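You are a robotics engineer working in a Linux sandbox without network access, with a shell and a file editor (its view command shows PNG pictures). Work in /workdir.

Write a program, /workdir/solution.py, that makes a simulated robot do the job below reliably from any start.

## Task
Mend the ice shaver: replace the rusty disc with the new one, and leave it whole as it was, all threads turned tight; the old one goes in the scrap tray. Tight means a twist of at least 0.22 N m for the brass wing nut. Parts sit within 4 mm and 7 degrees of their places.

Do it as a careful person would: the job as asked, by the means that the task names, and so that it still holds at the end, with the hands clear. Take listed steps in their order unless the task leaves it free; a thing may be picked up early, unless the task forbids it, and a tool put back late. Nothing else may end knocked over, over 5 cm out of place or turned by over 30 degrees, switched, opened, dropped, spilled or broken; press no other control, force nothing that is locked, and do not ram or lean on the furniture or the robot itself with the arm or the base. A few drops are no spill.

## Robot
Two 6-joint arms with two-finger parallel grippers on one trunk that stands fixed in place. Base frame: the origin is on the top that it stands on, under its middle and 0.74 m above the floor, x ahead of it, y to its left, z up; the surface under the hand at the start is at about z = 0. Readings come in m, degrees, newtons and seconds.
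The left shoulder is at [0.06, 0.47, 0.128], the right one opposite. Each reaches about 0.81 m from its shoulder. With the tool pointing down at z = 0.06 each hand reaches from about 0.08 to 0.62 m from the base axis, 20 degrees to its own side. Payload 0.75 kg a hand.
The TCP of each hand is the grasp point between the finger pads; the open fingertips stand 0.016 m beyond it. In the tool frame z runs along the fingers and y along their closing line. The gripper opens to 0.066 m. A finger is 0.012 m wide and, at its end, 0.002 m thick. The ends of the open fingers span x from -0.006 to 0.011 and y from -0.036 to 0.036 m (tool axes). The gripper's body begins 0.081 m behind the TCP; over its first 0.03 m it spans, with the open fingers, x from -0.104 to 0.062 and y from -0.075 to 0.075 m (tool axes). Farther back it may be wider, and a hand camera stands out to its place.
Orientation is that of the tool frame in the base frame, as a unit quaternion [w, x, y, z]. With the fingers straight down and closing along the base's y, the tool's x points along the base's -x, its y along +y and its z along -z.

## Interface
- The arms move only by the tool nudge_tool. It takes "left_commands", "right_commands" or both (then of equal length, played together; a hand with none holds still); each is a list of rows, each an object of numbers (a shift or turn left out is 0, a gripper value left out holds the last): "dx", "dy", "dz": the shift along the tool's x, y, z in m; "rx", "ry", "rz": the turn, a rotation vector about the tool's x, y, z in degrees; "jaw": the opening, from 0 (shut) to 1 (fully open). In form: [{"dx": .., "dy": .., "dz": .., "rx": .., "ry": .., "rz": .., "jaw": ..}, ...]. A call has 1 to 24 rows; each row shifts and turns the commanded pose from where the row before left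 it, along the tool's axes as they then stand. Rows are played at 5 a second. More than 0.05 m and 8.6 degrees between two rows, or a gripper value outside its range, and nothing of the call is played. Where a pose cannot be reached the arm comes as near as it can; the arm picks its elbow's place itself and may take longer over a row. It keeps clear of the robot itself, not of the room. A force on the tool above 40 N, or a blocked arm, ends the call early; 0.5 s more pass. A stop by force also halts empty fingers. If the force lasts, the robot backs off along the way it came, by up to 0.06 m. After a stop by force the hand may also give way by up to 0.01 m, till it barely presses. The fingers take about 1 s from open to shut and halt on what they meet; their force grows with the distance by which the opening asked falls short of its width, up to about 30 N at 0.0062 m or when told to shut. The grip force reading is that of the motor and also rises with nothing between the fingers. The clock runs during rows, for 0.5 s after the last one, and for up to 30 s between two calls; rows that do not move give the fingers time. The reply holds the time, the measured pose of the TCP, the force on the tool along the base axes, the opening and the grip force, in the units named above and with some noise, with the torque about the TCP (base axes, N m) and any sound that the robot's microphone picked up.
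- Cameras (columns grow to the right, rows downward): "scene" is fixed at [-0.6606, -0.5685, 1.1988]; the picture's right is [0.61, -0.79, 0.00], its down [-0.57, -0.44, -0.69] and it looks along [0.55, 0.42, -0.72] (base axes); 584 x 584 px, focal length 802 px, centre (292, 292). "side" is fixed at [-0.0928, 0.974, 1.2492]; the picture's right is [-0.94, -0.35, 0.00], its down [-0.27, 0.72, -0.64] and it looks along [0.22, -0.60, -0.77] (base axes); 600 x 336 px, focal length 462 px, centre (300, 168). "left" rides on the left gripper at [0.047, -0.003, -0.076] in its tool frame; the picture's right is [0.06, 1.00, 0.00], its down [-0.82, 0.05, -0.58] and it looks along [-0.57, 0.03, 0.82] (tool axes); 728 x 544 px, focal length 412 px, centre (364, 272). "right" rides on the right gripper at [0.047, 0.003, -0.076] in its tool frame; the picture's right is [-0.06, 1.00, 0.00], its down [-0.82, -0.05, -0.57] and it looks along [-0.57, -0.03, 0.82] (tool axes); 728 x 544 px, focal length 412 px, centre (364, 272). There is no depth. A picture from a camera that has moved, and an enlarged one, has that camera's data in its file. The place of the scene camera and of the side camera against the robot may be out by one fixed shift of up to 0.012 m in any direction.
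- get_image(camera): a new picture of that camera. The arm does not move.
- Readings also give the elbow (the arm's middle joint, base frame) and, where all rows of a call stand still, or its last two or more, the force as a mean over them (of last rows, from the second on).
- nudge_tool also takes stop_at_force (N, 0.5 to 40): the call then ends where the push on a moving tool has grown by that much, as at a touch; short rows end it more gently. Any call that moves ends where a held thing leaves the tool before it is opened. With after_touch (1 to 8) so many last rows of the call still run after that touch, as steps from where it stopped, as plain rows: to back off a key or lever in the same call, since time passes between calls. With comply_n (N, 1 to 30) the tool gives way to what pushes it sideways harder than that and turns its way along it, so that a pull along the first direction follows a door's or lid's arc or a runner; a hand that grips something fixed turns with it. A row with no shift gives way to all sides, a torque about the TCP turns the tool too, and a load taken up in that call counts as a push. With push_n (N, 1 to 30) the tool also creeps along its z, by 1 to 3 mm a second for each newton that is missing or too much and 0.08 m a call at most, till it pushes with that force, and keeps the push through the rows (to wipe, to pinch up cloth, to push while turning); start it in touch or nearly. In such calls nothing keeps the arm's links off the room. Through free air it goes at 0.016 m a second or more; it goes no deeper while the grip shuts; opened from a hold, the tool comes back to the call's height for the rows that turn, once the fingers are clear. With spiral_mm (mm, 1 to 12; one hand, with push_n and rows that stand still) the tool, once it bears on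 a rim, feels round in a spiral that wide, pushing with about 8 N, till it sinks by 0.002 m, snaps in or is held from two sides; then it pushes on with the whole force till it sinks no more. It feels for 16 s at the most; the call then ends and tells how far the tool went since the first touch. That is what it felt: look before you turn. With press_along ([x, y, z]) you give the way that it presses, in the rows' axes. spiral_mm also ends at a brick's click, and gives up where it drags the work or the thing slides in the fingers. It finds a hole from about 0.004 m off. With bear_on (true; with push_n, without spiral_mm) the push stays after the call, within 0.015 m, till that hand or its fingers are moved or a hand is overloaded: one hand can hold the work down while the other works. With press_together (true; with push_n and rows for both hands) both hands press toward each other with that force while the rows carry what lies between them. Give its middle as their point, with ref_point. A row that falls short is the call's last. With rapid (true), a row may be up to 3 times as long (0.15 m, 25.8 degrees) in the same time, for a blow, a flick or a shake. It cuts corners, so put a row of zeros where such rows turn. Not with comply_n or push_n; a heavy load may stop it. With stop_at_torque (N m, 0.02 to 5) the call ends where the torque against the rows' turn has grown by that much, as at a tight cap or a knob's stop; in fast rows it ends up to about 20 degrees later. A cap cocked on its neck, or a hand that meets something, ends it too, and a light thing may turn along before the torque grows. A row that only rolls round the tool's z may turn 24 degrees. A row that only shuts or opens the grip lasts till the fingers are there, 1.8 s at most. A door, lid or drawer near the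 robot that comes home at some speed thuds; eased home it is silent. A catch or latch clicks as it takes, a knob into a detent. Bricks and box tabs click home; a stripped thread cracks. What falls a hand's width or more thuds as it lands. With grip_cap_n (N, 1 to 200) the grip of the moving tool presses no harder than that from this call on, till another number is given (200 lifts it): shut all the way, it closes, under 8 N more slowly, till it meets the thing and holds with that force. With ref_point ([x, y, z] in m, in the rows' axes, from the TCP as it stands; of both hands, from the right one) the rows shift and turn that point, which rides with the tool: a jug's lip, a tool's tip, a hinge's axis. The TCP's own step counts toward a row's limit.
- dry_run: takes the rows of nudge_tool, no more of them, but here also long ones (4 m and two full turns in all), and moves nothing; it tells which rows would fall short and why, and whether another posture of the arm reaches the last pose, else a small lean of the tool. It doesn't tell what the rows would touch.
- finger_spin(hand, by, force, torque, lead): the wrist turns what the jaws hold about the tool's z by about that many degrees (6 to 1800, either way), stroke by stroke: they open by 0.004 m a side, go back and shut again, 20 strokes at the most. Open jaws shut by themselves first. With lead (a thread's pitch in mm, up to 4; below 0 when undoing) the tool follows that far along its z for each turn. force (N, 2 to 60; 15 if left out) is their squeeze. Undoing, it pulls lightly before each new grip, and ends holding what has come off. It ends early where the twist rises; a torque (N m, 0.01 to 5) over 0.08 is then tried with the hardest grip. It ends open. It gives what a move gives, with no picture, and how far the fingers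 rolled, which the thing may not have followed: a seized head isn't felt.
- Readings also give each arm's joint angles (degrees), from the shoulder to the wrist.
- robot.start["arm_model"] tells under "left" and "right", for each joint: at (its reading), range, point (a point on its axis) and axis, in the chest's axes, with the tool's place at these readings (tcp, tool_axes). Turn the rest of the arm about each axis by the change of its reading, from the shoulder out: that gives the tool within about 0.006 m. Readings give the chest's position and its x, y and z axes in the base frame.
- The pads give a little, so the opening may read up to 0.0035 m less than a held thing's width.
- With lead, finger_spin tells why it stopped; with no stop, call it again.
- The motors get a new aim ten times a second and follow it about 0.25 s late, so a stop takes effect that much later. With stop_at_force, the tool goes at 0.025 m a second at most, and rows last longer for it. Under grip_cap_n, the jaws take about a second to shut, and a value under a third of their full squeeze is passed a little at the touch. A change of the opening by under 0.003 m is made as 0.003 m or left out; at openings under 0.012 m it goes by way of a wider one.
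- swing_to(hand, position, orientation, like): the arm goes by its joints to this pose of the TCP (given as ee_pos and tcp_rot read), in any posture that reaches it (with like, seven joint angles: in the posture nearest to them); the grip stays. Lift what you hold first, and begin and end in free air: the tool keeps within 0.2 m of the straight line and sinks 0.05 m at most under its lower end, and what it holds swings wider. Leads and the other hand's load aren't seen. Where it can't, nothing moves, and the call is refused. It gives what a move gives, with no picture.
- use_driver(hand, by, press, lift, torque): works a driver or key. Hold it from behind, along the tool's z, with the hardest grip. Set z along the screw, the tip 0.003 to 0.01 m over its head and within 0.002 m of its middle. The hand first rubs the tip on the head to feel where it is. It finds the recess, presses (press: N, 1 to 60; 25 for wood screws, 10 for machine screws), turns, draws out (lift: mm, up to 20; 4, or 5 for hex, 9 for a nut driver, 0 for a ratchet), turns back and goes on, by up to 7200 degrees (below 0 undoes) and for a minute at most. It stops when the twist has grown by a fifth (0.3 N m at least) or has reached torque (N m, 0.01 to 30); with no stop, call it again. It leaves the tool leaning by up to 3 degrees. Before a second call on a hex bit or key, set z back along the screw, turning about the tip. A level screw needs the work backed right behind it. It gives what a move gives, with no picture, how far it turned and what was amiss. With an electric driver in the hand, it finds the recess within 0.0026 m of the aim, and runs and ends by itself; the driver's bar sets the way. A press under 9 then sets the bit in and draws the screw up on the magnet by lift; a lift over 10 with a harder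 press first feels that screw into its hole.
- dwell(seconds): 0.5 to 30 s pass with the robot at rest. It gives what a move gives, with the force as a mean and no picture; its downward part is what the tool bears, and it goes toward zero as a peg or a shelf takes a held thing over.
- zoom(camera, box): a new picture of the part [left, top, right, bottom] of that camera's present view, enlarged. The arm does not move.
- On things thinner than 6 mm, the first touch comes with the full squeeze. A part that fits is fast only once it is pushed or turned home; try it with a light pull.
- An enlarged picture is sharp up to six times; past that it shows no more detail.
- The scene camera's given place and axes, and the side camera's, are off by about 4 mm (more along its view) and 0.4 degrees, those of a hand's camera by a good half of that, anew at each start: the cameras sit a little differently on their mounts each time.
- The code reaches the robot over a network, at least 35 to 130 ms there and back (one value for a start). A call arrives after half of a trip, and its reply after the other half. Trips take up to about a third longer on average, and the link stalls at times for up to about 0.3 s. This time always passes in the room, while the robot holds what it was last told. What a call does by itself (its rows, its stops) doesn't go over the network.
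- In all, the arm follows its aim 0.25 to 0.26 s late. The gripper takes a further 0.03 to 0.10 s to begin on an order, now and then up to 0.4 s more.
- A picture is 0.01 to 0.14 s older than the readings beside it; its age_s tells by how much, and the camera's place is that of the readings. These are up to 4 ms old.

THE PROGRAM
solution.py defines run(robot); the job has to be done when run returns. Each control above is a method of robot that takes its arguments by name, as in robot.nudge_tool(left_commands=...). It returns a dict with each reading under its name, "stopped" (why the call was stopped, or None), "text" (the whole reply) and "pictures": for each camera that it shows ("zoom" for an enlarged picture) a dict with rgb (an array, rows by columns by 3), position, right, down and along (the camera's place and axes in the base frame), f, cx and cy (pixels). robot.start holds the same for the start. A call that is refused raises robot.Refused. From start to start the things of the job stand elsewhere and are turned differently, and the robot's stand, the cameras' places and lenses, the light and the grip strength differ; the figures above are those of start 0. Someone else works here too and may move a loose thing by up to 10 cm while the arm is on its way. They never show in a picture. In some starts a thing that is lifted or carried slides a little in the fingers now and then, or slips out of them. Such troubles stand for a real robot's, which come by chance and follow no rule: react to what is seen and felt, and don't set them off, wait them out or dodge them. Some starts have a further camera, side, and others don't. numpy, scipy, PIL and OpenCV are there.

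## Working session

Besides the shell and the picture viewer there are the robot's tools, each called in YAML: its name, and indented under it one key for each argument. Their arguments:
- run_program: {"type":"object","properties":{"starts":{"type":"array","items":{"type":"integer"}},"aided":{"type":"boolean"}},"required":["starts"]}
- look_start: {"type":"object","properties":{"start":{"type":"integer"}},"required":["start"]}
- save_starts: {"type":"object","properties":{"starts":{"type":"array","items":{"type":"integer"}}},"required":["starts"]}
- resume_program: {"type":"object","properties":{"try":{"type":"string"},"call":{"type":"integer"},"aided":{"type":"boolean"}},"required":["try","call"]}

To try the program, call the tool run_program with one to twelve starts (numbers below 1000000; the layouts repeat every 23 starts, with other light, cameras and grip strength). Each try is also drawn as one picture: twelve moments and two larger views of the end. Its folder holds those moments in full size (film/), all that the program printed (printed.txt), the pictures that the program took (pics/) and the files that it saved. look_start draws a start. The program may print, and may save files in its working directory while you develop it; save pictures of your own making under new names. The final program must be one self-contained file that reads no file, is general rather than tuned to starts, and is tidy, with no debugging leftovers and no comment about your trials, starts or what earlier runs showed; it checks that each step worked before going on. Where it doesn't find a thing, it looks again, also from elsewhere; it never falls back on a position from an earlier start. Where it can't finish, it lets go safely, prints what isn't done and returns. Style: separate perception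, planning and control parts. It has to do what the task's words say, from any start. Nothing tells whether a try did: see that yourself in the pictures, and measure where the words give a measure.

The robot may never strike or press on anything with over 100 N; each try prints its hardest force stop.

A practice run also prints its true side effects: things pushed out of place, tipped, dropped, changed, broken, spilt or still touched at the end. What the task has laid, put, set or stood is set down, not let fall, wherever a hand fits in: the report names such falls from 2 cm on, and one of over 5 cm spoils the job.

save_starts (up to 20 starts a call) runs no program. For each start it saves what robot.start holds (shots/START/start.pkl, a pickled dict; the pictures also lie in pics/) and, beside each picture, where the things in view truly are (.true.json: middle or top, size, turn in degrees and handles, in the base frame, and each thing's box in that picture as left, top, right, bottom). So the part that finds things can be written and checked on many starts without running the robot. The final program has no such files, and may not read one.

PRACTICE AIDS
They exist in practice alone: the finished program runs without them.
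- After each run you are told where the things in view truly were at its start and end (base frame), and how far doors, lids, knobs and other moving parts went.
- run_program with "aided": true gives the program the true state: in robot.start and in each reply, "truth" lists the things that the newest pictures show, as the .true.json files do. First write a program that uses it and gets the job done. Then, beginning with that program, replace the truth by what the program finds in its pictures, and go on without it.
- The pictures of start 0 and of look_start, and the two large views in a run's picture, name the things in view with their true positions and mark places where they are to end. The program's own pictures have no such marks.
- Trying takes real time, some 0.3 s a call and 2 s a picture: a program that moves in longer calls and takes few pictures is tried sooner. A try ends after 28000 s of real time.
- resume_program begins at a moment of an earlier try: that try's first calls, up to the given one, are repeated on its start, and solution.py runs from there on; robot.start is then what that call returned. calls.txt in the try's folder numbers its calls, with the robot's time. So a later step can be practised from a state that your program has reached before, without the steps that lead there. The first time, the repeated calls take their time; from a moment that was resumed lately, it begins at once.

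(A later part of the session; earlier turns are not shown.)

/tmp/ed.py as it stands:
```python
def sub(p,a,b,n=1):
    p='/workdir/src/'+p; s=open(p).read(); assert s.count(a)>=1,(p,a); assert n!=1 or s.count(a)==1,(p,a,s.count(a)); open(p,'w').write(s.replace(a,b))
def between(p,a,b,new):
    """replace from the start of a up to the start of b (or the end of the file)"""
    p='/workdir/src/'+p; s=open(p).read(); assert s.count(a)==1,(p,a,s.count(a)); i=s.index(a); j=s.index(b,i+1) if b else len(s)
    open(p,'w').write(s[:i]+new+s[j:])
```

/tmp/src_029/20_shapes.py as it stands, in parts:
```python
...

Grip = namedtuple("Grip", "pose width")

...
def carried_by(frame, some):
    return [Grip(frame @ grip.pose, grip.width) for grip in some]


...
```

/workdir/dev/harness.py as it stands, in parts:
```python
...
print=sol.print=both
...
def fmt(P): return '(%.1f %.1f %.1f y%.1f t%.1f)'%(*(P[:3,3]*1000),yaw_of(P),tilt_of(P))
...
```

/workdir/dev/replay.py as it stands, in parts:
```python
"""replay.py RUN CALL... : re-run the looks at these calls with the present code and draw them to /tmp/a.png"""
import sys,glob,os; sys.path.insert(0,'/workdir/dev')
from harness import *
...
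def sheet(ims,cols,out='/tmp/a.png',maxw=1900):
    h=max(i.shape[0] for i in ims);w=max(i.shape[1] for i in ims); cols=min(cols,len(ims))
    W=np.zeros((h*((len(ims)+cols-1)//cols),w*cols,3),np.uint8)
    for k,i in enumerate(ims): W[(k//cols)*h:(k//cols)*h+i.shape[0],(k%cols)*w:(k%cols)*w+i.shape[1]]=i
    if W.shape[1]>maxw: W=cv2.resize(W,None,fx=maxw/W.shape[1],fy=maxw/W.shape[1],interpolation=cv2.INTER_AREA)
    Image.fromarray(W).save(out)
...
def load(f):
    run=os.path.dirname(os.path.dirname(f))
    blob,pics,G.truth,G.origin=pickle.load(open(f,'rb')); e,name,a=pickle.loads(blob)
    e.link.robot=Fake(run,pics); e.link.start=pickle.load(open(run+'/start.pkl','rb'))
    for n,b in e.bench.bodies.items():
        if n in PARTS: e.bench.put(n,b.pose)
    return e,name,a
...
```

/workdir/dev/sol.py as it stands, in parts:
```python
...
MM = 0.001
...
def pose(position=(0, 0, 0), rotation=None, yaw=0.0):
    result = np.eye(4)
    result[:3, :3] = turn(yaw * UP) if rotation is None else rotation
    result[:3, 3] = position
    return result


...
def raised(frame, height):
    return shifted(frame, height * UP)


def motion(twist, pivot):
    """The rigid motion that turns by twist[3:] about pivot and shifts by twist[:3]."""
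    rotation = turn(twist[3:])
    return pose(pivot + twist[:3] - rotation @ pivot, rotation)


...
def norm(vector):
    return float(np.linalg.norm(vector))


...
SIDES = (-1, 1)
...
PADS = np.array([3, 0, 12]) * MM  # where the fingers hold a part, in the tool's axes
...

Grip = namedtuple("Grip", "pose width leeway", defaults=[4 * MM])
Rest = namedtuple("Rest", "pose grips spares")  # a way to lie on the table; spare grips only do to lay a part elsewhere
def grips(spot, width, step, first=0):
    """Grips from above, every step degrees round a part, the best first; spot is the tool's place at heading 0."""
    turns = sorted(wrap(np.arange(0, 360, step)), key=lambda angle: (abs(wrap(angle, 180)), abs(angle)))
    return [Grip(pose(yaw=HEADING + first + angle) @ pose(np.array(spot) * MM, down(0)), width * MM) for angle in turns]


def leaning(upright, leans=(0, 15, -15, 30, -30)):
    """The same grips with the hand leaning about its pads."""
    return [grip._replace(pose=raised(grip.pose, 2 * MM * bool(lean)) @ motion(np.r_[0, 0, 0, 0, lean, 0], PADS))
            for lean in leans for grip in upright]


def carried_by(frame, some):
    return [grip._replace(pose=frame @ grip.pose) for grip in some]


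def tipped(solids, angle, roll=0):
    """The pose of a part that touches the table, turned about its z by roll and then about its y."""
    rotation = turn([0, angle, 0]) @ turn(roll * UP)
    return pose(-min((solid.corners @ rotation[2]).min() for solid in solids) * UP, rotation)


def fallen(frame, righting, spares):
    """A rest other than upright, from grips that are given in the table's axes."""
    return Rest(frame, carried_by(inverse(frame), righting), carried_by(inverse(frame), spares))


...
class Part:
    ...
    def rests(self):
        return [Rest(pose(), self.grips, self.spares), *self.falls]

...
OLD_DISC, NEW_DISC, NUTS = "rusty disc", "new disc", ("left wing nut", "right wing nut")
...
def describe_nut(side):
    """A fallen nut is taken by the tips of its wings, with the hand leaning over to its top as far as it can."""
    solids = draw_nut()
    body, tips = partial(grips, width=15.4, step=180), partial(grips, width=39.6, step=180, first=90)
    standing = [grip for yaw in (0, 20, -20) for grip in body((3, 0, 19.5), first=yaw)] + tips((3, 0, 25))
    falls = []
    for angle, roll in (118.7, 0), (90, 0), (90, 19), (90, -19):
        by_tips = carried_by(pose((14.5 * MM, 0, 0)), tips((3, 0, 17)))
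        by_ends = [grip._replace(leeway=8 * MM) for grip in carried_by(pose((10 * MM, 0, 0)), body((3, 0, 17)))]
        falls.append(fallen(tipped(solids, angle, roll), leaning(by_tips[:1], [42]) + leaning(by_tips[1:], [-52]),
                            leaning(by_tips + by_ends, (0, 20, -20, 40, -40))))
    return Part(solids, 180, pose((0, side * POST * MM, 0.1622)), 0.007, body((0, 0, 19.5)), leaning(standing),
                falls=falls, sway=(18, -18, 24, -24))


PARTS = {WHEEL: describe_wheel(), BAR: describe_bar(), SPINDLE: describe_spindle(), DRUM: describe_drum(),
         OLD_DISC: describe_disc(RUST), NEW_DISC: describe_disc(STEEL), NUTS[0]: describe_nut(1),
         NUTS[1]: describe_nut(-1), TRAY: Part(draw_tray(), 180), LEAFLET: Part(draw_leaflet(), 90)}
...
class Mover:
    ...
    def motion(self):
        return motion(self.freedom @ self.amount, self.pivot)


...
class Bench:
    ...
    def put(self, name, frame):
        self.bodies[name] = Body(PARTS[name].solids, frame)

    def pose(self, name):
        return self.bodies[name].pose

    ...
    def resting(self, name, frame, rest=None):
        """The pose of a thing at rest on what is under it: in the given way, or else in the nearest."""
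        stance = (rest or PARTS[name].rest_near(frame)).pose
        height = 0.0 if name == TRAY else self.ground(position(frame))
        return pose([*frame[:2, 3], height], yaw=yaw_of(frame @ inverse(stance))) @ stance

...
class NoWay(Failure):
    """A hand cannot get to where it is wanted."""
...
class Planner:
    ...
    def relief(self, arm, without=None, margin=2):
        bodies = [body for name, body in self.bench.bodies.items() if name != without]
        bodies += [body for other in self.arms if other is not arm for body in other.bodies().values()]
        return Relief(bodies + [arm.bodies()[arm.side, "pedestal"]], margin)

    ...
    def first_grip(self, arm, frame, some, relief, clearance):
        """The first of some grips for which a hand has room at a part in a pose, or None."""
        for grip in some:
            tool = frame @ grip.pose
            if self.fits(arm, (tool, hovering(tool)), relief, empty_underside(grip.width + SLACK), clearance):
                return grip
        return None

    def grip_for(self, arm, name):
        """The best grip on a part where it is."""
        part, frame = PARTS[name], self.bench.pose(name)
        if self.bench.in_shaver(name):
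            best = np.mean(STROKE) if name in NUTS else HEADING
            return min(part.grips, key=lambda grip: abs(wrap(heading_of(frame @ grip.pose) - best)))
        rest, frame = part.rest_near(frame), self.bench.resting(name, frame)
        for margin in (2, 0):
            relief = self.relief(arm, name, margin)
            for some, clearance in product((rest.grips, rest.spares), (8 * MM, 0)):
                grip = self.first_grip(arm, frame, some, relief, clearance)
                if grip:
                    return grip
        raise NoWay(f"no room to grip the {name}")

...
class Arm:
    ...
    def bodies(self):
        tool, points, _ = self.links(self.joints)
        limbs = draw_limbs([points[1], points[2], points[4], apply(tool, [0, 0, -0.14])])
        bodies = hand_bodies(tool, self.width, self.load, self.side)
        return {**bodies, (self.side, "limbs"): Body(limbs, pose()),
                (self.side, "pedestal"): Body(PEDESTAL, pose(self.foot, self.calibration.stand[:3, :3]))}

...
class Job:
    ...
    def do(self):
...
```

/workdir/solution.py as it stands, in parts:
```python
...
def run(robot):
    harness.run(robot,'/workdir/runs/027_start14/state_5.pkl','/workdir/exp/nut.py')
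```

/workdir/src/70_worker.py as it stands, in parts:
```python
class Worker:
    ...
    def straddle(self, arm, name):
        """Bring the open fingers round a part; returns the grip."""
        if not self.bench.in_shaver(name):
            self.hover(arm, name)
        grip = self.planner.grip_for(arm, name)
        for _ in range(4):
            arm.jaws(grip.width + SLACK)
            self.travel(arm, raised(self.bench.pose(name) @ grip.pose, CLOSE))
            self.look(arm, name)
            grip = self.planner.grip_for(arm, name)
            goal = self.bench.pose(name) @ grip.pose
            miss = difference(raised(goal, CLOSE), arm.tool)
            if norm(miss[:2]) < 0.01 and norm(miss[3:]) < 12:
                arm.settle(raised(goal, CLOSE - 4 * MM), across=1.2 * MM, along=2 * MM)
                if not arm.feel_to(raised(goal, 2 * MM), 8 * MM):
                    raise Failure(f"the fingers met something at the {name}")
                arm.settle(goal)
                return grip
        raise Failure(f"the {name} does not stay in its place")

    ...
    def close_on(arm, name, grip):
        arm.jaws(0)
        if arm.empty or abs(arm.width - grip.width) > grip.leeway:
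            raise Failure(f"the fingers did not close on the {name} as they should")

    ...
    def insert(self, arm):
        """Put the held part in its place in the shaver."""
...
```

```bash
cd /workdir && ./lg 030_start14 322 425 200 | grep -v "settle\|TEXT\|feel_to True"; echo; ./lg 030_start14 640 760 200 | grep -v "settle\|TEXT\|feel_to True"
```

```text
  [ 325   511] travel l (186.0 35.2 109.5 h-78.3 t0.0) 3 calls miss [ 1.2 -0.8  0.2 -0.3 -0.4  0.5] 0.1s
  [ 326   511] locate l right wing nut True (206.1 37.8 11.9 y14.8 t118.7) true(215 41 -6 y15 t118) err(0.6 -0.6 -0.5 y-0) | 0.00 0.45 0.45 0.44 0.28 0.26 0.30 0.26 0.39 0.49 0.39 0.50 0.43 0.48 1.00 
  [ 331   525] travel l (217.2 40.8 46.6 h-165.3 t0.0) 4 calls miss [ 1.8 -1.3 -0.7 -0.2 -0.2  0.1] 0.1s
  [ 332   525] locate l right wing nut True (206.3 37.6 11.7 y15.3 t118.6) true(215 41 -6 y15 t118) err(0.8 -0.8 -0.6 y0) | rnut 1.00/107 0.1s
  [ 345   536] jaws 38.4 (217.5 41.0 15.9 h-164.5 t0.1) F[ 0.7 -1.8  0.1]
  [ 347   537] check_load l right wing nut True (206.4 37.2 61.2 y15.1 t119.9) true(216 41 44 y15 t118) err(-0.2 -1.2 -1.4 y0) grip (-9.4 -0.0 8.3 h-179.6 t119.8) | rnut 0.97/133 0.1s
  [ 348   537] check_load l right wing nut True (206.5 37.3 61.3 y14.9 t120.4) true(216 41 44 y15 t118) err(-0.2 -1.2 -1.3 y-0) grip (-9.3 -0.1 8.2 h-179.5 t120.4) | rnut 0.97/135 0.1s
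  [ 348   537] parking (192.1 34.0 10.0 y-0.2 t118.7) 0.2s
  [ 349   540] travel l (203.8 33.9 64.2 h-180.0 t1.7) 1 calls miss [ 0.1 -0.8 -0.2 -0.3 -0.3 -0.3] 0.1s
  [ 350   540] check_load l right wing nut True (192.1 34.8 60.5 y0.5 t119.4) true(201 36 43 y0 t117) err(0.9 -1.2 -1.0 y0) grip (-9.1 -0.1 8.2 h-179.3 t120.8) | rnut 0.96/135 0.1s
  [ 356   546] feel_to False (204.3 33.8 15.8 h179.8 t2.2) F[ 0.7 -0.4 10.6] lagz [-0.3 -0.2 -1.3 -3.4] Fz [  3.9   3.3   8.1  10.6] xy [-0.6  0.1]
  [ 359   549] locate l right wing nut True (192.7 34.1 12.6 y-0.1 t118.7) true(202 35 -6 y-1 t118) err(0.6 -0.9 0.2 y1) | rnut 1.00/99 0.1s
  [ 364   566] travel l (257.6 34.0 88.9 h-0.1 t42.0) 5 calls miss [ 0.9 -3.2 -4.2  0.3 -0.0  0.6] 0.2s
  [ 365   566] locate l right wing nut True (192.3 35.2 10.2 y-0.4 t118.7) true(202 35 -6 y-1 t118) err(0.2 0.1 -2.2 y1) | rnut 0.96/73 0.1s
  [ 369   571] travel l (217.1 35.0 41.9 h-0.3 t42.0) 3 calls miss [-0.9  0.9 -2.0  0.3  0.7 -0.1] 0.1s
  [ 370   571] locate l right wing nut True (192.5 34.3 10.9 y-0.5 t118.9) true(202 35 -6 y-1 t118) err(0.3 -0.7 -1.5 y1) | rnut 1.00/94 0.1s
  [ 380   580] jaws 38.4 (217.2 33.7 13.0 h-0.6 t42.0) F[ 3.8 -2.4  0.3]
  [ 382   582] check_load l right wing nut True (193.7 33.5 62.7 y-0.9 t118.5) true(203 34 45 y-1 t118) err(0.5 -0.6 -0.7 y0) grip (-12.5 -0.0 21.4 h0.2 t76.8) | rnut 0.97/146 0.1s
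  [ 383   582] check_load l right wing nut True (193.7 33.5 62.7 y-1.0 t118.4) true(203 33 45 y-1 t118) err(0.6 0.4 -0.6 y0) grip (-12.4 -0.0 21.5 h0.2 t76.7) | rnut 0.96/145 0.1s
  [ 383   582] parking (192.1 46.0 0.3 y179.8 t18.0) 0.1s
  [ 388   601] travel l (197.3 46.0 74.5 h-180.0 t58.7) 5 calls miss [-1.0 -0.3  0.4  0.0  0.1  0.4] 0.7s
  [ 389   601] check_load l right wing nut True (192.6 46.1 49.8 y178.7 t19.5) true(189 47 47 y-180 t18) err(-0.2 -0.8 -0.7 y-1) grip (-13.5 -0.3 21.0 h1.2 t78.1) | rnut 0.97/142 0.2s
  [ 396   607] feel_to False (198.9 45.7 25.6 h-179.0 t60.2) F[-8.3  7.0 10.9] lagz [ 0.8 -0.7 -0.4 -2.9 -5.2] Fz [  1.4   2.5   4.0   6.5  10.9] xy [-0.4  0.5]
  [ 399   610] locate l right wing nut False (192.5 45.3 1.5 y-180.0 t18.0) true(195 47 0 y-177 t0) err(-5.9 -1.6 0.2 y-3) | 0.54 0.00 0.00 0.00 0.02 0.02 0.03 0.04 0.03 0.04 0.04 0.04 0.01 0.00 0.04 
  [ 406   641] travel l (168.0 45.6 107.1 h90.0 t18.0) 7 calls miss [-0.1 -1.2  2.1 -0.7 -0.2  0.3] 1.1s
  [ 407   641] locate l right wing nut True (195.3 46.2 -0.6 y2.8 t0.0) true(195 47 0 y-177 t0) err(0.3 -0.8 -1.4 y-0) | 0.98 0.98 0.98 0.78 0.60 0.45 0.36 0.35 0.45 0.53 0.52 0.47 0.55 0.82 /66 0.6s
  [ 412   660] travel l (195.3 46.2 108.9 h-87.2 t0.0) 5 calls miss [ 0.4 -1.0  2.3 -0.2 -0.1  0.0] 0.2s
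  [ 413   660] locate l right wing nut True (195.0 46.5 -0.0 y2.5 t0.1) true(195 47 0 y-177 t0) err(-0.0 -0.6 -0.8 y-1) | rnut 1.00/76 0.1s
  [ 416   664] travel l (195.0 46.4 49.5 h-87.5 t0.1) 2 calls miss [ 0.6 -0.9 -1.3 -0.0 -0.1 -0.0] 0.1s
  [ 417   664] locate l right wing nut True (194.8 46.3 0.2 y3.0 t0.2) true(195 47 0 y-177 t0) err(-0.2 -0.7 -0.6 y0) | rnut 0.98/101 0.2s
  [ 423   670] jaws 15.7 (195.6 46.1 20.3 h-87.0 t0.4) F[ 6.0 -7.0 -0.4]
  [ 425   671] check_load l right wing nut True (196.9 44.7 52.9 y1.7 t0.5) true(196 45 52 y-177 t1) err(0.8 -0.3 0.1 y-1) grip (-0.0 0.5 20.0 h-88.6 t0.7) | rnut 0.98/122 0.1s
FETCH True 103 calls 140 s (-0.0 0.5 20.0 h-88.6 t0.7)
  [ 425   671] parking (192.1 46.0 -2.2 y-1.4 t0.0) 0.1s

  [ 643  1141] travel l (187.6 35.3 69.1 h-30.0 t27.8) 5 calls miss [ 1.3 -2.1 -1.3 -0.2  0.0 -0.0] 0.2s
  [ 644  1141] check_load l right wing nut True (190.6 48.1 61.4 y-121.7 t118.7) true(183 39 44 y-121 t118) err(2.5 0.7 -3.0 y-1) grip (-13.3 1.8 5.6 h90.5 t90.7) | rnut 0.96/89 0.1s
  [ 651  1148] feel_to False (188.5 35.7 19.5 h-30.0 t28.1) F[-0.7  2.4  9.9] lagz [-0.6 -0.4 -0.5 -2.1 -4.5] Fz [ 3.7  2.6  4.2  7.8  9.9] xy [-0.6 -0.3]
  [ 654  1150] locate l right wing nut True (209.1 48.6 12.0 y-109.4 t118.7) true(187 32 38 y-121 t118) err(18.9 7.4 -45.3 y12) | 0.16 0.61 0.41 0.29 0.57 0.58 0.36 0.33 0.28 0.27 0.26 0.28 0.37 0.41 
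  [ 658  1165] travel l (187.6 -12.6 88.3 h-109.4 t42.0) 4 calls miss [-0.4  0.2 -2.6  0.1  0.2 -0.2] 0.1s
  [ 659  1165] locate l right wing nut True (213.7 71.4 12.4 y57.5 t118.6) true(220 81 -6 y-123 t118) err(-1.0 -1.3 0.0 y0) | 0.01 0.53 0.05 0.54 0.61 0.56 0.40 0.44 0.47 0.54 0.56 0.58 0.52 0.51 0.65
  [ 663  1176] travel l (221.6 78.2 47.2 h-32.5 t0.1) 3 calls miss [ 5.5 -4.4  2.5 -0.4 -0.5 -0.6] 0.1s
  [ 664  1176] locate l right wing nut True (214.6 72.0 11.8 y56.8 t118.6) true(220 81 -6 y-123 t118) err(-0.0 -0.7 -0.6 y-0) | rnut 0.99/103 0.1s
  [ 676  1190] jaws 11.5 (222.5 78.0 17.5 h-33.3 t0.3) F[ 1.6 -1.0 -1.1]
  [ 678  1192] check_load l right wing nut True (212.0 74.4 62.6 y71.9 t118.9) true(223 84 48 y-124 t89) err(-4.2 -2.5 -0.8 y16) grip (-10.1 -1.4 6.4 h-105.2 t118.8) | 0.46 0.55 0.46 0.67 0.72 /106 0.
  [ 679  1192] check_load l right wing nut True (213.4 73.7 60.9 y70.1 t118.8) true(223 84 49 y-124 t89) err(-3.0 -3.1 -2.5 y14) grip (-10.6 -0.1 5.1 h-103.3 t118.7) | 0.71 0.73 0.63 0.60 0.71 /101 0.
  [ 679  1192] parking (192.1 46.0 10.0 y-110.7 t118.7) 0.2s
  [ 684  1208] travel l (188.7 37.1 66.9 h180.0 t20.1) 5 calls miss [ 0.3 -0.6 -0.5  0.1 -0.2  0.2] 0.2s
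  [ 685  1208] check_load l right wing nut True (194.8 45.5 65.9 y-138.5 t116.9) true(188 34 43 y89 t95) err(2.6 2.5 3.9 y-48) grip (-4.2 -4.6 8.1 h-75.3 t118.6) | 0.65 0.66 0.70 0.46 0.68 /106 0.3s
  [ 689  1212] feel_to False (185.1 38.9 17.4 h173.3 t0.7) F[-2.5  2.0 16.4] lagz [-2.4 -4.7] Fz [  5.5  16.4] xy [-0.4  0.2]
    the right wing nut did not touch down where it should
  [ 696  1217] check_load l right wing nut True (190.5 45.3 50.2 y-73.0 t119.0) true(188 33 39 y82 t90) err(1.2 2.6 -4.2 y25) grip (-10.9 1.8 3.2 h-112.8 t119.1) | 0.65 0.61 0.51 0.78 0.79 /90 0.3s
  [ 696  1217] parking (156.1 22.0 10.0 y-13.1 t118.7) 0.1s
  [ 700  1228] travel l (164.4 22.0 68.0 h-90.0 t21.0) 4 calls miss [ 0.4 -1.2  0.4 -0.3 -0.4  0.1] 0.1s
  [ 701  1228] check_load l right wing nut True (155.8 25.5 59.8 y-21.5 t116.1) true(169 23 43 y179 t92) err(-3.7 -0.8 -2.1 y-20) grip (-10.8 0.1 4.2 h-102.6 t118.6) | 0.76 0.71 0.66 0.53 0.66 /99 0.3
  [ 708  1234] feel_to False (164.9 20.7 18.3 h-83.7 t18.7) F[-1.2  3.7 17.6] lagz [-0.4  0.2 -0.0 -2.1 -4.6] Fz [  2.9   4.1   3.6  11.1  17.6] xy [-0.2 -0.5]
  [ 711  1237] locate l right wing nut True (169.5 -30.4 8.0 y14.2 t90.0) true(176 20 40 y-174 t94) err(4.7 -51.4 -47.0 y8) | 0.00 0.62 0.58 0.35 0.65 0.51 0.51 0.47 0.40 0.39 0.28 0.30 0.26 0.34 0.53
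  [ 715  1253] travel l (187.0 -31.9 106.9 h-4.9 t0.0) 4 calls miss [ 0.7 -2.4  0.7 -0.1 -0.3 -0.1] 0.1s
  [ 716  1253] locate l right wing nut False (169.5 -30.4 8.0 y14.2 t90.0) true(129 26 -6 y170 t90) err(51.7 -57.4 -0.0 y24) | rnut 0.01/76 0.6s
  [ 717  1256] travel l (151.1 -31.7 108.0 h0.0 t0.0) 1 calls miss [-1.0 -0.0 -0.0  0.2  0.3  0.1] 0.1s
  [ 718  1256] locate l right wing nut True (139.5 23.3 9.5 y169.3 t90.0) true(129 26 -6 y170 t90) err(-0.6 -0.6 1.5 y-1) | 0.02 0.45 0.28 0.07 0.42 0.44 0.51 0.39 0.34 0.25 0.22 0.28 0.33 0.35 0.36 0
  [ 721  1264] travel l (132.0 24.7 48.6 h-10.6 t20.0) 2 calls miss [ 1.0 -0.4 -1.2 -0.1 -0.3 -0.3] 0.1s
  [ 722  1264] locate l right wing nut True (140.3 23.0 7.9 y170.1 t90.1) true(129 26 -6 y170 t90) err(0.3 -1.1 -0.1 y0) | rnut 0.94/115 0.1s
  [ 737  1277] jaws 14.7 (133.9 23.7 19.3 h-9.9 t19.8) F[ 4.5 -5.4  2.4]
    the fingers did not close on the right wing nut as they should
  [ 746  1285] travel l (152.9 20.8 103.4 h-9.9 t19.9) 2 calls miss [-0.8  0.0  1.1 -0.2  0.1 -0.3] 0.1s
  [ 747  1285] locate l right wing nut True (144.7 23.0 -0.4 y-72.0 t0.0) true(145 23 0 y108 t0) err(-0.3 -0.0 -1.2 y-0) | 0.11 0.85 0.86 0.55 0.39 0.42 0.43 0.48 0.38 0.35 0.35 0.41 0.46 0.59 0.43 0.
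  [ 750  1294] travel l (144.7 23.0 49.1 h18.0 t0.0) 2 calls miss [ 0.8 -0.9  1.2 -0.2 -0.3 -0.3] 0.1s
  [ 751  1294] locate l right wing nut True (144.1 22.0 0.9 y-72.3 t0.3) true(145 23 0 y108 t0) err(-0.8 -1.0 0.1 y-0) | rnut 0.98/96 0.1s
  [ 758  1301] jaws 15.7 (144.4 22.0 20.0 h17.3 t0.2) F[ 3.5 -5.4 -0.6]
  [ 760  1302] check_load l right wing nut True (145.7 21.1 50.7 y-72.1 t1.1) true(146 22 51 y108 t0) err(-0.1 -0.8 -0.1 y-0) grip (0.0 -0.5 19.8 h89.4 t1.0) | rnut 0.97/114 0.1s
FETCH True 268 calls 423 s (0.0 -0.5 19.8 h89.4 t1.0)
  [ 760  1302] parking (144.1 22.0 -2.2 y-119.4 t0.0) 0.1s
```

```bash
cd /workdir && cat > /tmp/e3.py <<'E'
import sys; sys.path.insert(0,'/tmp')
from ed import *
sub('20_shapes.py','"pose width leeway", defaults=[4 * MM])','"pose width")')
sub('70_worker.py','> grip.leeway','> 4 * MM')
between('20_shapes.py','''    falls = []
''','''    return Part(solids, 180, pose((0, side''','''    by_tips = carried_by(pose((14.5 * MM, 0, 0)), tips((3, 0, 17)))
    aslant = [grip for s in SIDES for grip in
              carried_by(pose((11 * MM, s * 4.2 * MM, 0)), grips((3, 0, 17), 33, 180, first=90 - s * 45))]
    righting = leaning(by_tips[:1], [42]) + leaning(by_tips[1:], [-52])
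    spares = [grip for some in (by_tips, aslant) for grip in leaning(some, (0, 20, -20, 40, -40))]
    falls = [fallen(tipped(solids, *angles), righting, spares) for angles in ((118.7, 0), (90, 0), (90, 19), (90, -19))]
''')
between('20_shapes.py','def leaning(','def carried_by','''def leaning(upright, leans=(0, 15, -15, 30, -30)):
    """The same grips with the hand leaning about its pads."""
    return [Grip(raised(frame, 2 * MM * bool(lean)) @ motion(np.r_[0, 0, 0, 0, lean, 0], PADS), width)
            for lean in leans for frame, width in upright]


''')
sub('20_shapes.py','grip._replace(pose=frame @ grip.pose)','Grip(frame @ grip.pose, grip.width)')
sub('50_plan.py','''    def grip_for(self, arm, name):
        """The best grip on a part where it is."""''','''    def grip_for(self, arm, name, begun=None):
        """The best grip on a part where it is; one that the hand has begun with is kept while it will do."""''')
between('50_plan.py','''        for margin in (2, 0):''','''        raise NoWay(f"no room to grip''','''        reliefs = cache(partial(self.relief, arm, name))
        options = [([grip for grip in (*rest.grips, *rest.spares) if grip is begun], 1, 0)]
        options += [(some, margin, clearance)
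                    for margin, some, clearance in product((2, 0), (rest.grips, rest.spares), (8 * MM, 0))]
        for some, margin, clearance in options:
            grip = some and self.first_grip(arm, frame, some, reliefs(margin), clearance)
            if grip:
                return grip
''')
sub('70_worker.py','''            grip = self.planner.grip_for(arm, name)
            goal''','''            grip = self.planner.grip_for(arm, name, grip)
            goal''')
E
python3 /tmp/e3.py; sed -i 's/^for k in range(globals.*/for k in range(7):/' exp/nut.py;  grep "^==" runs/027_start4/log.txt | sed -n 6p; python3 build.py dev /workdir/runs/027_start4/state_5.pkl /workdir/exp/nut.py
cat > /tmp/g1.py <<'E'
import sys; sys.path.insert(0,'/workdir/dev')
from replay import *
import sol
job,*_,start=pickle.load(open('/workdir/runs/027_start14/state_5.pkl','rb')); job.link.start=start
for n,b in job.bench.bodies.items():
    if n in PARTS: job.bench.put(n,b.pose)
name=NUTS[1]; rng=np.random.default_rng(0); t0=time.time()
xs=np.arange(-.14,.141,.02); rows=[]
for y in np.arange(.14,-.161,-.03):
    line=''
    for x in xs:
        for k,rest in enumerate(PARTS[name].rests[:2]):
            ok=0
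            for yaw in rng.uniform(0,360,1):
                P=pose((x,y,0),yaw=yaw)@rest.pose; P=job.bench.resting(name,P); job.bench.put(name,P)
                for arm in job.link.arms:
                    try: job.planner.grip_for(arm,name); ok=arm.side[0]; break
                    except NoWay: pass
            line+=ok or '.'
        line+=' '
    print('%5.2f'%y,line,flush=True)
print(time.time()-t0)
E
python3 /tmp/g1.py
```

```text
== 5 take off the left wing nut (call 214, 468 s real)
2355 lines
0:  0.14 ll ll ll ll ll ll ll ll ll ll ll ll l. .. l. 
0:  0.11 ll ll ll ll ll ll ll l. l. ll ll ll l. .. l. 
0:  0.08 ll ll ll ll ll l. .. .. .. ll ll l. ll l. ll 
0:  0.05 ll ll ll l. l. .. .. .. .. .. ll ll ll ll ll 
0:  0.02 ll ll ll .. .. .. .. .. .. .. .. ll ll ll ll 
0: -0.01 ll ll .l .. .. .. .. .. .. .. .l ll ll ll ll 
0: -0.04 .l .. .. .. .. .. .. .. .. .. .. l. ll ll ll 
0: -0.07 .. .. .. .. .. .. .. .. .. l. lr ll ll ll ll 
0: -0.10 .. .. .. .. .r .. .r .. .. .r ll ll ll ll ll 
0: -0.13 .. .. .. l. ll ll ll ll ll lr ll ll ll ll ll 
0: -0.16 .. .. .l ll lr ll ll ll ll ll ll ll ll ll ll 
0: 39.68167066574097
```

resume_program:
  try: "027_start4"
  call: 214
  aided: true

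```text
start 4: the program ran to its end; ended at 3254 s after 691 calls; force stops 0; side effects: shave nut1 on the floor; shave tray was pushed out of place; shave leaflet is still touched; picture: runs/031_start4/film.png
truly, at the start (base frame, m): new disc middle [0.244, 0.453, 0.009], turned -126.0 degrees; ice drum middle [0.13, 0.1, 0.112], turned -90.0 degrees; press spindle middle [0.13, 0.1, 0.146], turned -90.0 degrees; cross bar middle [0.13, 0.1, 0.163], turned -90.0 degrees; hand wheel middle [0.13, 0.099, 0.206], turned -90.0 degrees; brass wing nut middle [0.13, 0.178, 0.174], turned -90.0 degrees; brass wing nut middle [0.13, 0.022, 0.173], turned -90.0 degrees; shave tray top [0.21, -0.27, 0.004], turned -90.0 degrees; shaver leaflet middle [0.497, 0.367, 0.133], turned -93.0 degrees; scrap tray middle [0.21, -0.27, 0.011], turned -90.0 degrees
truly, at the end (base frame, m): new disc middle [0.244, 0.453, 0.009], turned -126.0 degrees; ice drum middle [0.13, 0.1, 0.112], turned -90.0 degrees; press spindle middle [0.13, 0.1, 0.146], turned -90.0 degrees; cross bar middle [0.13, 0.1, 0.163], turned -90.0 degrees; hand wheel middle [0.191, 0.278, 0.021], turned -91.0 degrees; brass wing nut middle [0.13, 0.178, 0.174], turned -90.0 degrees; shave tray top [0.218, -0.354, 0.004], turned -126.0 degrees; shaver leaflet middle [0.292, -0.051, 0.133], turned -125.0 degrees; scrap tray middle [0.218, -0.354, 0.011], turned -126.0 degrees
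231: FETCH True 17 calls 15 s (-0.2 -0.1 18.9 h-90.4 t0.5)
241: DROP at (-168.1 118.7 97.2 h-99.8 t47.6) -> [ 504.0  636.0 -732.0] tilt 90 yaw 39
373:     the right wing nut is not where it was
439:     out of reach
528:     out of reach
710:     the right wing nut is not where it was
842:     the right wing nut is not where it was
848:     out of reach
905:     stopped in row 7 (left hand): the arm was blocked (hand on something outside); the commanded pose is now the measured one
905: FETCH False 664 calls 3352 s None
```

```bash
cd /workdir && ./lg 031_start4 231 905 150 | grep -v "settle\|feel_to True\|spot.*| *[0-9. ]*/\|spot  *right wing nut  *true\|spot  right wing nut  (" | grep "locate\|TEXT\|STOP\|^    \|jaws\|feel_to\|DROP" | cut -c1-190 | head -70
```

```text
  [ 236   387] TEXT ['heard: thud']
  [ 237   389] TEXT ['heard: thud, thud']
  [ 237   389] jaws 0.0 (-165.8 120.3 94.1 h-99.0 t46.6) F[ 2.4 -1.1 -1.8]
DROP at (-168.1 118.7 97.2 h-99.8 t47.6) -> [ 504.0  636.0 -732.0] tilt 90 yaw 39
  [ 246   403] locate l right wing nut False (-174.5 110.1 0.0 y-9.0 t0.0) true(0 78 162 y0 t0) err(-174.5 32.1 -162.8 y-9) | rnut 0.01/79 0.5s
  [ 251   414] locate l right wing nut False (-174.5 110.1 0.0 y-9.0 t0.0) true(0 78 162 y0 t0) err(-174.5 32.1 -162.8 y-9) | rnut 0.02/66 0.6s
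  [ 258   435] locate l right wing nut False (-174.5 110.1 0.0 y-9.0 t0.0) true(0 78 162 y0 t0) err(-174.5 32.1 -162.8 y-9) | rnut 0.01/50 0.6s
  [ 267   468] locate l right wing nut False (21.3 -60.4 8.0 y10.5 t90.0) true(0 78 162 y0 t0) err(31.1 -132.8 -166.0 y11) | rnut 0.16/44 0.7s
  [ 269   472] locate l right wing nut False (21.3 -60.4 8.0 y10.5 t90.0) true(0 78 162 y0 t0) err(31.1 -132.8 -166.0 y11) | rnut 0.14/45 0.6s
  [ 272   477] locate l right wing nut False (21.3 -60.4 8.0 y10.5 t90.0) true(0 78 162 y0 t0) err(31.1 -132.8 -166.0 y11) | rnut 0.21/46 0.6s
  [ 293   598] locate l right wing nut False (-602.2 532.1 8.2 y41.7 t90.0) true(0 78 162 y0 t0) err(-593.9 461.6 -165.8 y42) | rnut 0.00/71 0.6s
  [ 298   610] locate l right wing nut False (-602.2 532.1 8.2 y41.7 t90.0) true(0 78 162 y0 t0) err(-593.9 461.6 -165.8 y42) | rnut 0.00/62 0.5s
  [ 304   626] locate l right wing nut False (-602.2 532.1 8.2 y41.7 t90.0) true(0 78 162 y0 t0) err(-593.9 461.6 -165.8 y42) | rnut 0.00/58 0.6s
  [ 337   826] locate l right wing nut False (-560.2 514.1 8.1 y-150.6 t90.0) true(0 78 162 y0 t0) err(-569.9 430.6 -165.9 y29) | rnut 0.00/79 0.5s
  [ 341   835] locate l right wing nut False (-560.2 514.1 8.1 y-150.6 t90.0) true(0 78 162 y0 t0) err(-569.9 430.6 -165.9 y29) | rnut 0.00/52 0.7s
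  [ 347   851] locate l right wing nut False (-560.2 514.1 8.1 y-150.6 t90.0) true(0 78 162 y0 t0) err(-569.9 430.6 -165.9 y29) | rnut 0.00/69 0.6s
  [ 368   974] locate r right wing nut True (381.3 -821.5 7.9 y174.4 t90.0) true(0 78 162 y0 t0) err(370.4 -902.1 -166.1 y-6) | 0.02 0.63 0.63 0.58 0.
  [ 373   986] locate r right wing nut False (381.3 -821.5 7.9 y174.4 t90.0) true(0 78 162 y0 t0) err(370.4 -902.1 -166.1 y-6) | rnut 0.03/108 0.6s
    the right wing nut is not where it was
  [ 394  1048] locate l right wing nut False (42.2 47.7 12.3 y-167.2 t118.7) true(0 78 162 y0 t0) err(32.6 -32.5 -167.1 y13) | rnut 0.21/46 0.7s
  [ 398  1056] locate l right wing nut False (42.2 47.7 12.3 y-167.2 t118.7) true(0 78 162 y0 t0) err(32.6 -32.5 -167.1 y13) | 0.17 0.00 0.20 0.21 0.1
  [ 400  1062] locate l right wing nut False (42.2 47.7 12.3 y-167.2 t118.7) true(0 78 162 y0 t0) err(32.6 -32.5 -167.1 y13) | 0.23 0.32 0.01 0.23 0.3
  [ 405  1091] locate l right wing nut False (25.7 -60.7 8.1 y-5.0 t90.0) true(0 78 162 y0 t0) err(36.6 -136.0 -165.9 y-5) | rnut 0.20/40 0.6s
  [ 407  1095] locate l right wing nut False (25.7 -60.7 8.1 y-5.0 t90.0) true(0 78 162 y0 t0) err(36.6 -136.0 -165.9 y-5) | rnut 0.12/51 0.6s
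  [ 409  1099] locate l right wing nut False (25.7 -60.7 8.1 y-5.0 t90.0) true(0 78 162 y0 t0) err(36.6 -136.0 -165.9 y-5) | 0.10 0.10 0.09 0.15 0.16 
  [ 431  1230] locate l right wing nut False (-588.2 550.0 8.1 y-133.6 t90.0) true(0 78 162 y0 t0) err(-598.1 466.8 -165.9 y46) | rnut 0.00/88 0.6s
  [ 435  1238] locate l right wing nut False (-588.2 550.0 8.1 y-133.6 t90.0) true(0 78 162 y0 t0) err(-598.1 466.8 -165.9 y46) | rnut 0.00/47 0.8s
  [ 439  1253] TEXT ['left hand out of reach, approached as far as the arm can: row 3 (row 3: the arm is stretched; short by 0.003 m and 1.0 degrees)'
    out of reach
  [ 444  1263] locate l right wing nut False (-588.2 550.0 8.1 y-133.6 t90.0) true(0 78 162 y0 t0) err(-598.1 466.8 -165.9 y46) | rnut 0.00/83 0.7s
  [ 448  1272] locate l right wing nut False (-588.2 550.0 8.1 y-133.6 t90.0) true(0 78 162 y0 t0) err(-598.1 466.8 -165.9 y46) | rnut 0.00/50 0.7s
  [ 454  1289] locate l right wing nut False (-588.2 550.0 8.1 y-133.6 t90.0) true(0 78 162 y0 t0) err(-598.1 466.8 -165.9 y46) | rnut 0.00/59 0.8s
  [ 463  1309] locate l right wing nut False (-544.9 498.8 7.9 y-135.0 t90.0) true(0 78 162 y0 t0) err(-555.0 415.9 -166.1 y45) | rnut 0.00/78 0.7s
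  [ 467  1318] locate l right wing nut False (-544.9 498.8 7.9 y-135.0 t90.0) true(0 78 162 y0 t0) err(-555.0 415.9 -166.1 y45) | rnut 0.00/48 0.7s
  [ 473  1334] locate l right wing nut False (-544.9 498.8 7.9 y-135.0 t90.0) true(0 78 162 y0 t0) err(-555.0 415.9 -166.1 y45) | rnut 0.00/59 0.7s
  [ 497  1481] locate l right wing nut False (-543.7 467.3 8.0 y30.4 t90.0) true(0 78 162 y0 t0) err(-536.4 397.8 -166.0 y30) | rnut 0.00/72 0.8s
  [ 501  1489] locate l right wing nut False (-543.7 467.3 8.0 y30.4 t90.0) true(0 78 162 y0 t0) err(-536.4 397.8 -166.0 y30) | rnut 0.00/55 0.7s
  [ 507  1506] locate l right wing nut False (-543.7 467.3 8.0 y30.4 t90.0) true(0 78 162 y0 t0) err(-536.4 397.8 -166.0 y30) | rnut 0.01/60 0.8s
  [ 528  1634] TEXT ['left hand out of reach, approached as far as the arm can: row 15 (row 15: the arm is stretched; short by 0.023 m and 1.0 degrees
    out of reach
  [ 532  1638] locate l right wing nut False (-681.1 657.5 7.9 y-144.4 t90.0) true(0 78 162 y0 t0) err(-690.2 572.9 -166.1 y36) | rnut 0.00/59 0.7s
  [ 538  1655] locate l right wing nut False (-681.1 657.5 7.9 y-144.4 t90.0) true(0 78 162 y0 t0) err(-690.2 572.9 -166.1 y36) | rnut 0.00/46 0.7s
  [ 542  1664] locate l right wing nut False (-681.1 657.5 7.9 y-144.4 t90.0) true(0 78 162 y0 t0) err(-690.2 572.9 -166.1 y36) | rnut 0.00/54 0.7s
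  [ 549  1680] locate l right wing nut False (-750.0 735.4 8.3 y-111.3 t90.0) true(0 78 162 y0 t0) err(-757.2 648.8 -165.7 y69) | rnut 0.00/33 0.7s
  [ 551  1686] locate l right wing nut False (-750.0 735.4 8.3 y-111.3 t90.0) true(0 78 162 y0 t0) err(-757.2 648.8 -165.7 y69) | rnut 0.00/38 0.8s
  [ 554  1695] locate l right wing nut False (-750.0 735.4 8.3 y-111.3 t90.0) true(0 78 162 y0 t0) err(-757.2 648.8 -165.7 y69) | rnut 0.01/35 0.8s
  [ 558  1723] locate l right wing nut False (-548.2 500.7 7.9 y-106.8 t90.0) true(0 78 162 y0 t0) err(-554.8 413.6 -166.1 y73) | rnut 0.00/83 0.7s
  [ 563  1735] locate l right wing nut False (-548.2 500.7 7.9 y-106.8 t90.0) true(0 78 162 y0 t0) err(-554.8 413.6 -166.1 y73) | rnut 0.00/47 0.7s
  [ 569  1751] locate l right wing nut False (-548.2 500.7 7.9 y-106.8 t90.0) true(0 78 162 y0 t0) err(-554.8 413.6 -166.1 y73) | rnut 0.00/60 0.6s
  [ 593  1874] locate l right wing nut False (-687.8 632.4 8.0 y42.1 t90.0) true(0 78 162 y0 t0) err(-679.5 561.9 -166.0 y42) | rnut 0.00/64 0.6s
  [ 599  1890] locate l right wing nut False (-687.8 632.4 8.0 y42.1 t90.0) true(0 78 162 y0 t0) err(-679.5 561.9 -166.0 y42) | rnut 0.01/65 0.7s
  [ 603  1898] locate l right wing nut False (-687.8 632.4 8.0 y42.1 t90.0) true(0 78 162 y0 t0) err(-679.5 561.9 -166.0 y42) | rnut 0.01/46 0.7s
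  [ 610  1947] locate l right wing nut False (27.7 -56.4 8.0 y-16.6 t90.0) true(0 78 162 y0 t0) err(38.9 -133.9 -166.0 y-17) | 0.26 0.32 0.33 0.42 0.4
  [ 612  1953] locate l right wing nut False (27.7 -56.4 8.0 y-16.6 t90.0) true(0 78 162 y0 t0) err(38.9 -133.9 -166.0 y-17) | rnut 0.13/40 0.7s
  [ 614  1957] locate l right wing nut False (27.7 -56.4 8.0 y-16.6 t90.0) true(0 78 162 y0 t0) err(38.9 -133.9 -166.0 y-17) | 0.13 0.21 0.19 0.19 0.2
  [ 637  2087] locate l right wing nut False (-734.0 718.6 8.0 y-137.6 t90.0) true(0 78 162 y0 t0) err(-742.3 633.0 -166.0 y42) | rnut 0.00/54 0.7s
  [ 640  2093] locate l right wing nut False (-734.0 718.6 8.0 y-137.6 t90.0) true(0 78 162 y0 t0) err(-742.3 633.0 -166.0 y42) | rnut 0.00/36 0.8s
  [ 642  2099] locate l right wing nut False (-734.0 718.6 8.0 y-137.6 t90.0) true(0 78 162 y0 t0) err(-742.3 633.0 -166.0 y42) | rnut 0.00/43 0.7s
  [ 661  2203] locate l right wing nut False (-668.8 625.3 -0.0 y64.7 t0.0) true(0 78 162 y0 t0) err(-668.8 547.3 -162.8 y65) | rnut 0.00/74 0.7s
  [ 667  2219] locate l right wing nut False (-668.8 625.3 -0.0 y64.7 t0.0) true(0 78 162 y0 t0) err(-668.8 547.3 -162.8 y65) | rnut 0.00/36 0.7s
  [ 671  2228] locate l right wing nut False (-668.8 625.3 -0.0 y64.7 t0.0) true(0 78 162 y0 t0) err(-668.8 547.3 -162.8 y65) | rnut 0.01/38 0.7s
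  [ 689  2344] locate r right wing nut False (288.6 -694.2 8.0 y42.7 t90.0) true(0 78 162 y0 t0) err(298.8 -767.7 -166.0 y43) | rnut 0.03/77 0.7s
  [ 693  2352] locate r right wing nut False (288.6 -694.2 8.0 y42.7 t90.0) true(0 78 162 y0 t0) err(298.8 -767.7 -166.0 y43) | 0.03 0.47 0.38 0.37 0.
  [ 698  2363] locate r right wing nut True (325.3 -792.2 8.0 y34.7 t90.0) true(0 78 162 y0 t0) err(336.1 -867.2 -166.0 y35) | 0.06 0.50 0.49 0.55 0.3
  [ 704  2380] locate r right wing nut True (351.4 -874.4 8.1 y167.2 t90.0) true(0 78 162 y0 t0) err(340.2 -953.6 -165.9 y-13) | 0.03 0.70 0.68 0.58 0
  [ 710  2398] locate r right wing nut False (351.4 -874.4 8.1 y167.2 t90.0) true(0 78 162 y0 t0) err(340.2 -953.6 -165.9 y-13) | 0.03 0.55 0.47 0.47 
    the right wing nut is not where it was
  [ 750  2567] locate l right wing nut False (-561.0 514.6 8.0 y-150.0 t90.0) true(0 78 162 y0 t0) err(-570.7 431.0 -166.0 y30) | rnut 0.00/76 0.7s
  [ 754  2576] locate l right wing nut False (-561.0 514.6 8.0 y-150.0 t90.0) true(0 78 162 y0 t0) err(-570.7 431.0 -166.0 y30) | rnut 0.00/48 0.7s
  [ 760  2592] locate l right wing nut False (-561.0 514.6 8.0 y-150.0 t90.0) true(0 78 162 y0 t0) err(-570.7 431.0 -166.0 y30) | rnut 0.00/64 0.7s
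```

View /workdir/runs/031_start4/film.png

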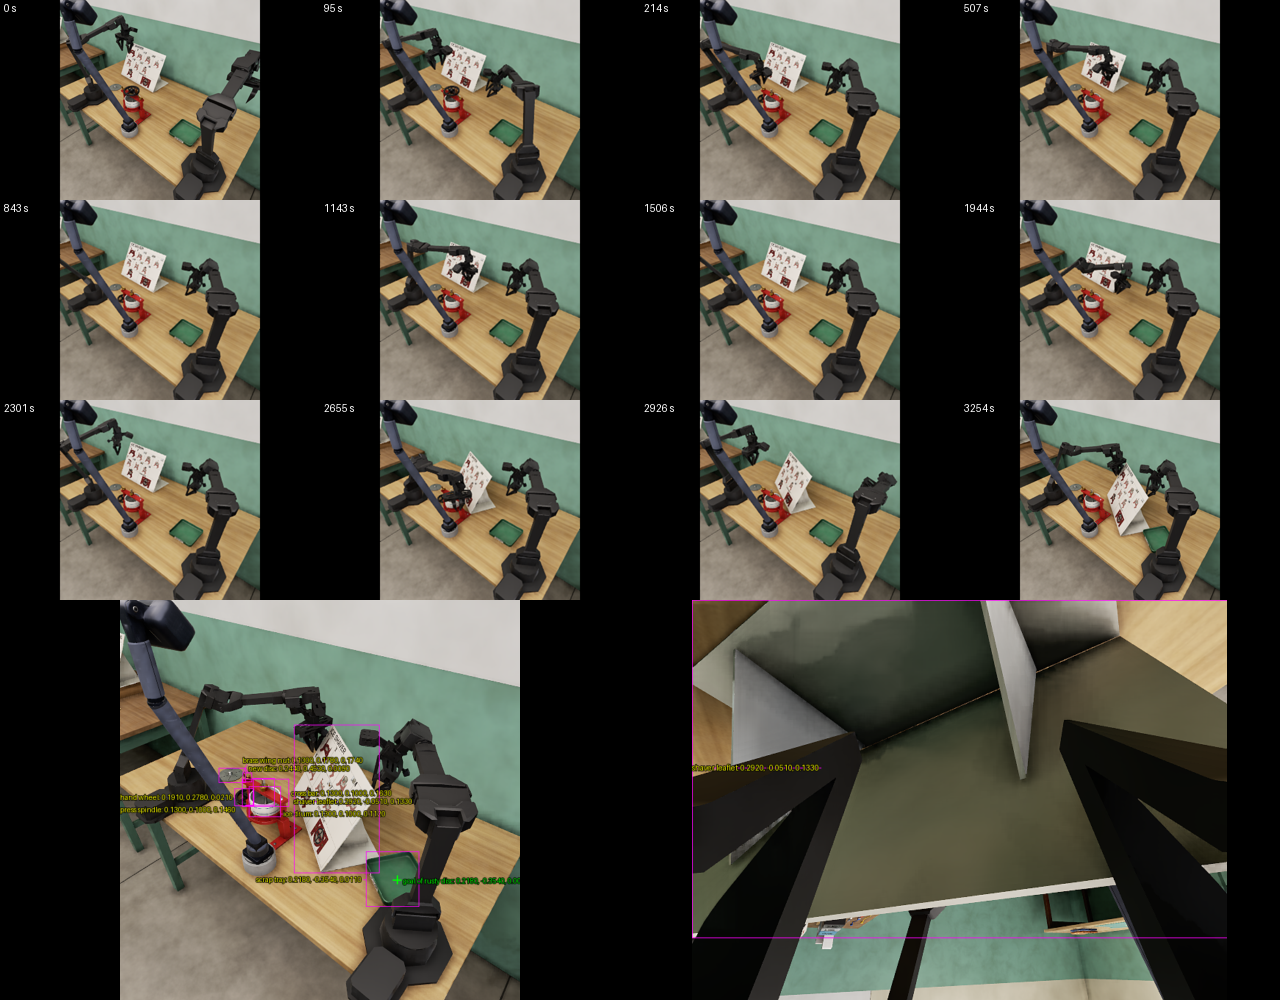

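```bash
cd /workdir && ./lg 031_start4 710 790 150 | grep "travel\|STOP\|TEXT" | cut -c1-150 | head -30; cat > /tmp/g2.py <<'E'
import sys; sys.path.insert(0,'/workdir/dev')
from replay import *
ims=[]
for r in ('027_start4','027_start14','027_start17','027_start16'):
    job,*_,start=pickle.load(open(f'/workdir/runs/{r}/state_5.pkl','rb')); job.link.start=start
    rel=job.planner.relief(job.left)
    im=np.zeros((*job.bench.bare.shape,3),np.uint8); im[job.bench.bare]=(190,150,90); im[rel.heights>0]=(80,80,255); im[rel.heights>.1]=(255,60,60)
    ims.append(np.ascontiguousarray(im[::-1,::-1])); print(r,fmt(job.bench.pose(LEAFLET)) if LEAFLET in job.bench.bodies else None)
sheet(ims,4)
f=np.loadtxt('/workdir/runs/031_start4/trace.txt',usecols=range(4,46)); n=np.loadtxt('/workdir/runs/031_start4/trace.txt',usecols=(0,1))
F=np.linalg.norm(f[:,36:39],axis=1)
print([(int(a),round(b)) for a,b in zip(n[:,0],F) if b>13][:20])
E
python3 /tmp/g2.py
```

```text
  [ 721  2424] travel r (160.0 -300.0 250.0 h118.0 t30.0) 4 calls miss [-0.6  4.0 -1.7  0.2  1.3  0.0] 0.2s
  [ 730  2470] travel l (150.0 0.0 200.0 h180.0 t0.0) 3 calls miss [ 0.3  1.1  5.1 -0.8 -0.6  0.3] 0.2s
  [ 734  2486] travel l (75.0 129.9 200.0 h-120.0 t0.0) 3 calls miss [-0.1  0.1  2.4 -0.5 -0.3 -0.5] 0.1s
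  [ 737  2501] travel l (-75.0 129.9 200.0 h-60.0 t0.0) 2 calls miss [-3.2  0.9 -3.7  1.1 -1.0 -0.3] 0.1s
  [ 740  2514] travel l (-150.0 0.0 200.0 h-0.0 t0.0) 2 calls miss [ 3.6 -0.3 -3.5  0.1  0.2  0.4] 0.1s
  [ 749  2567] travel l (-576.1 505.8 106.9 h-150.0 t0.0) 5 calls miss [-0.3 -0.2 -8.8  0.3 -0.9  0.2] 0.3s
  [ 753  2576] travel l (-546.9 492.0 108.0 h150.0 t0.0) 3 calls miss [-0.8  1.1 -2.5  0.1 -0.4  0.4] 0.1s
  [ 759  2592] travel l (-587.9 533.0 108.0 h-60.0 t0.0) 5 calls miss [-0.4  1.7 -1.4  0.3  0.2 -0.2] 0.2s
  [ 765  2644] travel l (-75.0 -129.9 200.0 h60.0 t0.0) 5 calls miss [ 0.6  4.6 17.9 -2.2 -1.1  0.1] 0.6s
  [ 770  2668] travel l (3.1 164.0 328.9 h-70.0 t0.0) 4 calls miss [-2.4 -1.2  4.7  0.2 -0.5 -0.3] 0.2s
  [ 772  2684] travel l (3.1 164.0 328.9 h-130.0 t0.0) 1 calls miss [-1.1  1.2  1.7 -0.5 -0.3 -0.1] 0.1s
  [ 774  2701] travel l (127.3 277.7 328.9 h-25.0 t0.0) 1 calls miss [ 4.7  3.5  0.8 -0.9  0.5  0.6] 0.1s
  [ 779  2737] travel l (127.3 277.7 328.9 h-85.0 t0.0) 1 calls miss [-1.9  3.5  2.2 -0.2 -0.6 -0.0] 0.1s
  [ 781  2751] travel l (134.6 445.9 328.9 h20.0 t0.0) 1 calls miss [ 4.9  6.3 -2.9 -1.4  0.3  0.2] 0.1s
  [ 783  2760] travel l (134.6 445.9 328.9 h-40.0 t0.0) 1 calls miss [-1.4 -4.0 -1.4 -0.9 -0.5 -0.5] 0.1s
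  [ 785  2774] travel l (20.9 570.1 328.9 h65.0 t0.0) 1 calls miss [ 1.9  7.1 -4.8 -1.8 -0.2  0.2] 0.1s
0: 027_start4 (369.6 272.9 0.7 y-2.4 t0.3)
0: 027_start14 (330.6 305.8 0.2 y10.3 t0.2)
0: 027_start17 (349.3 291.3 1.0 y11.4 t0.3)
0: 027_start16 (342.4 358.7 0.6 y7.2 t0.3)
0: [(265, 17), (268, 17), (271, 19), (273, 14), (297, 21), (299, 23), (302, 16), (309, 17), (311, 18), (335, 16), (339, 18), (345, 17), (346, 17), (348, 17), (403, 19), (406, 18), (411, 15), (429, 19), (430, 18), (433, 22)]
```

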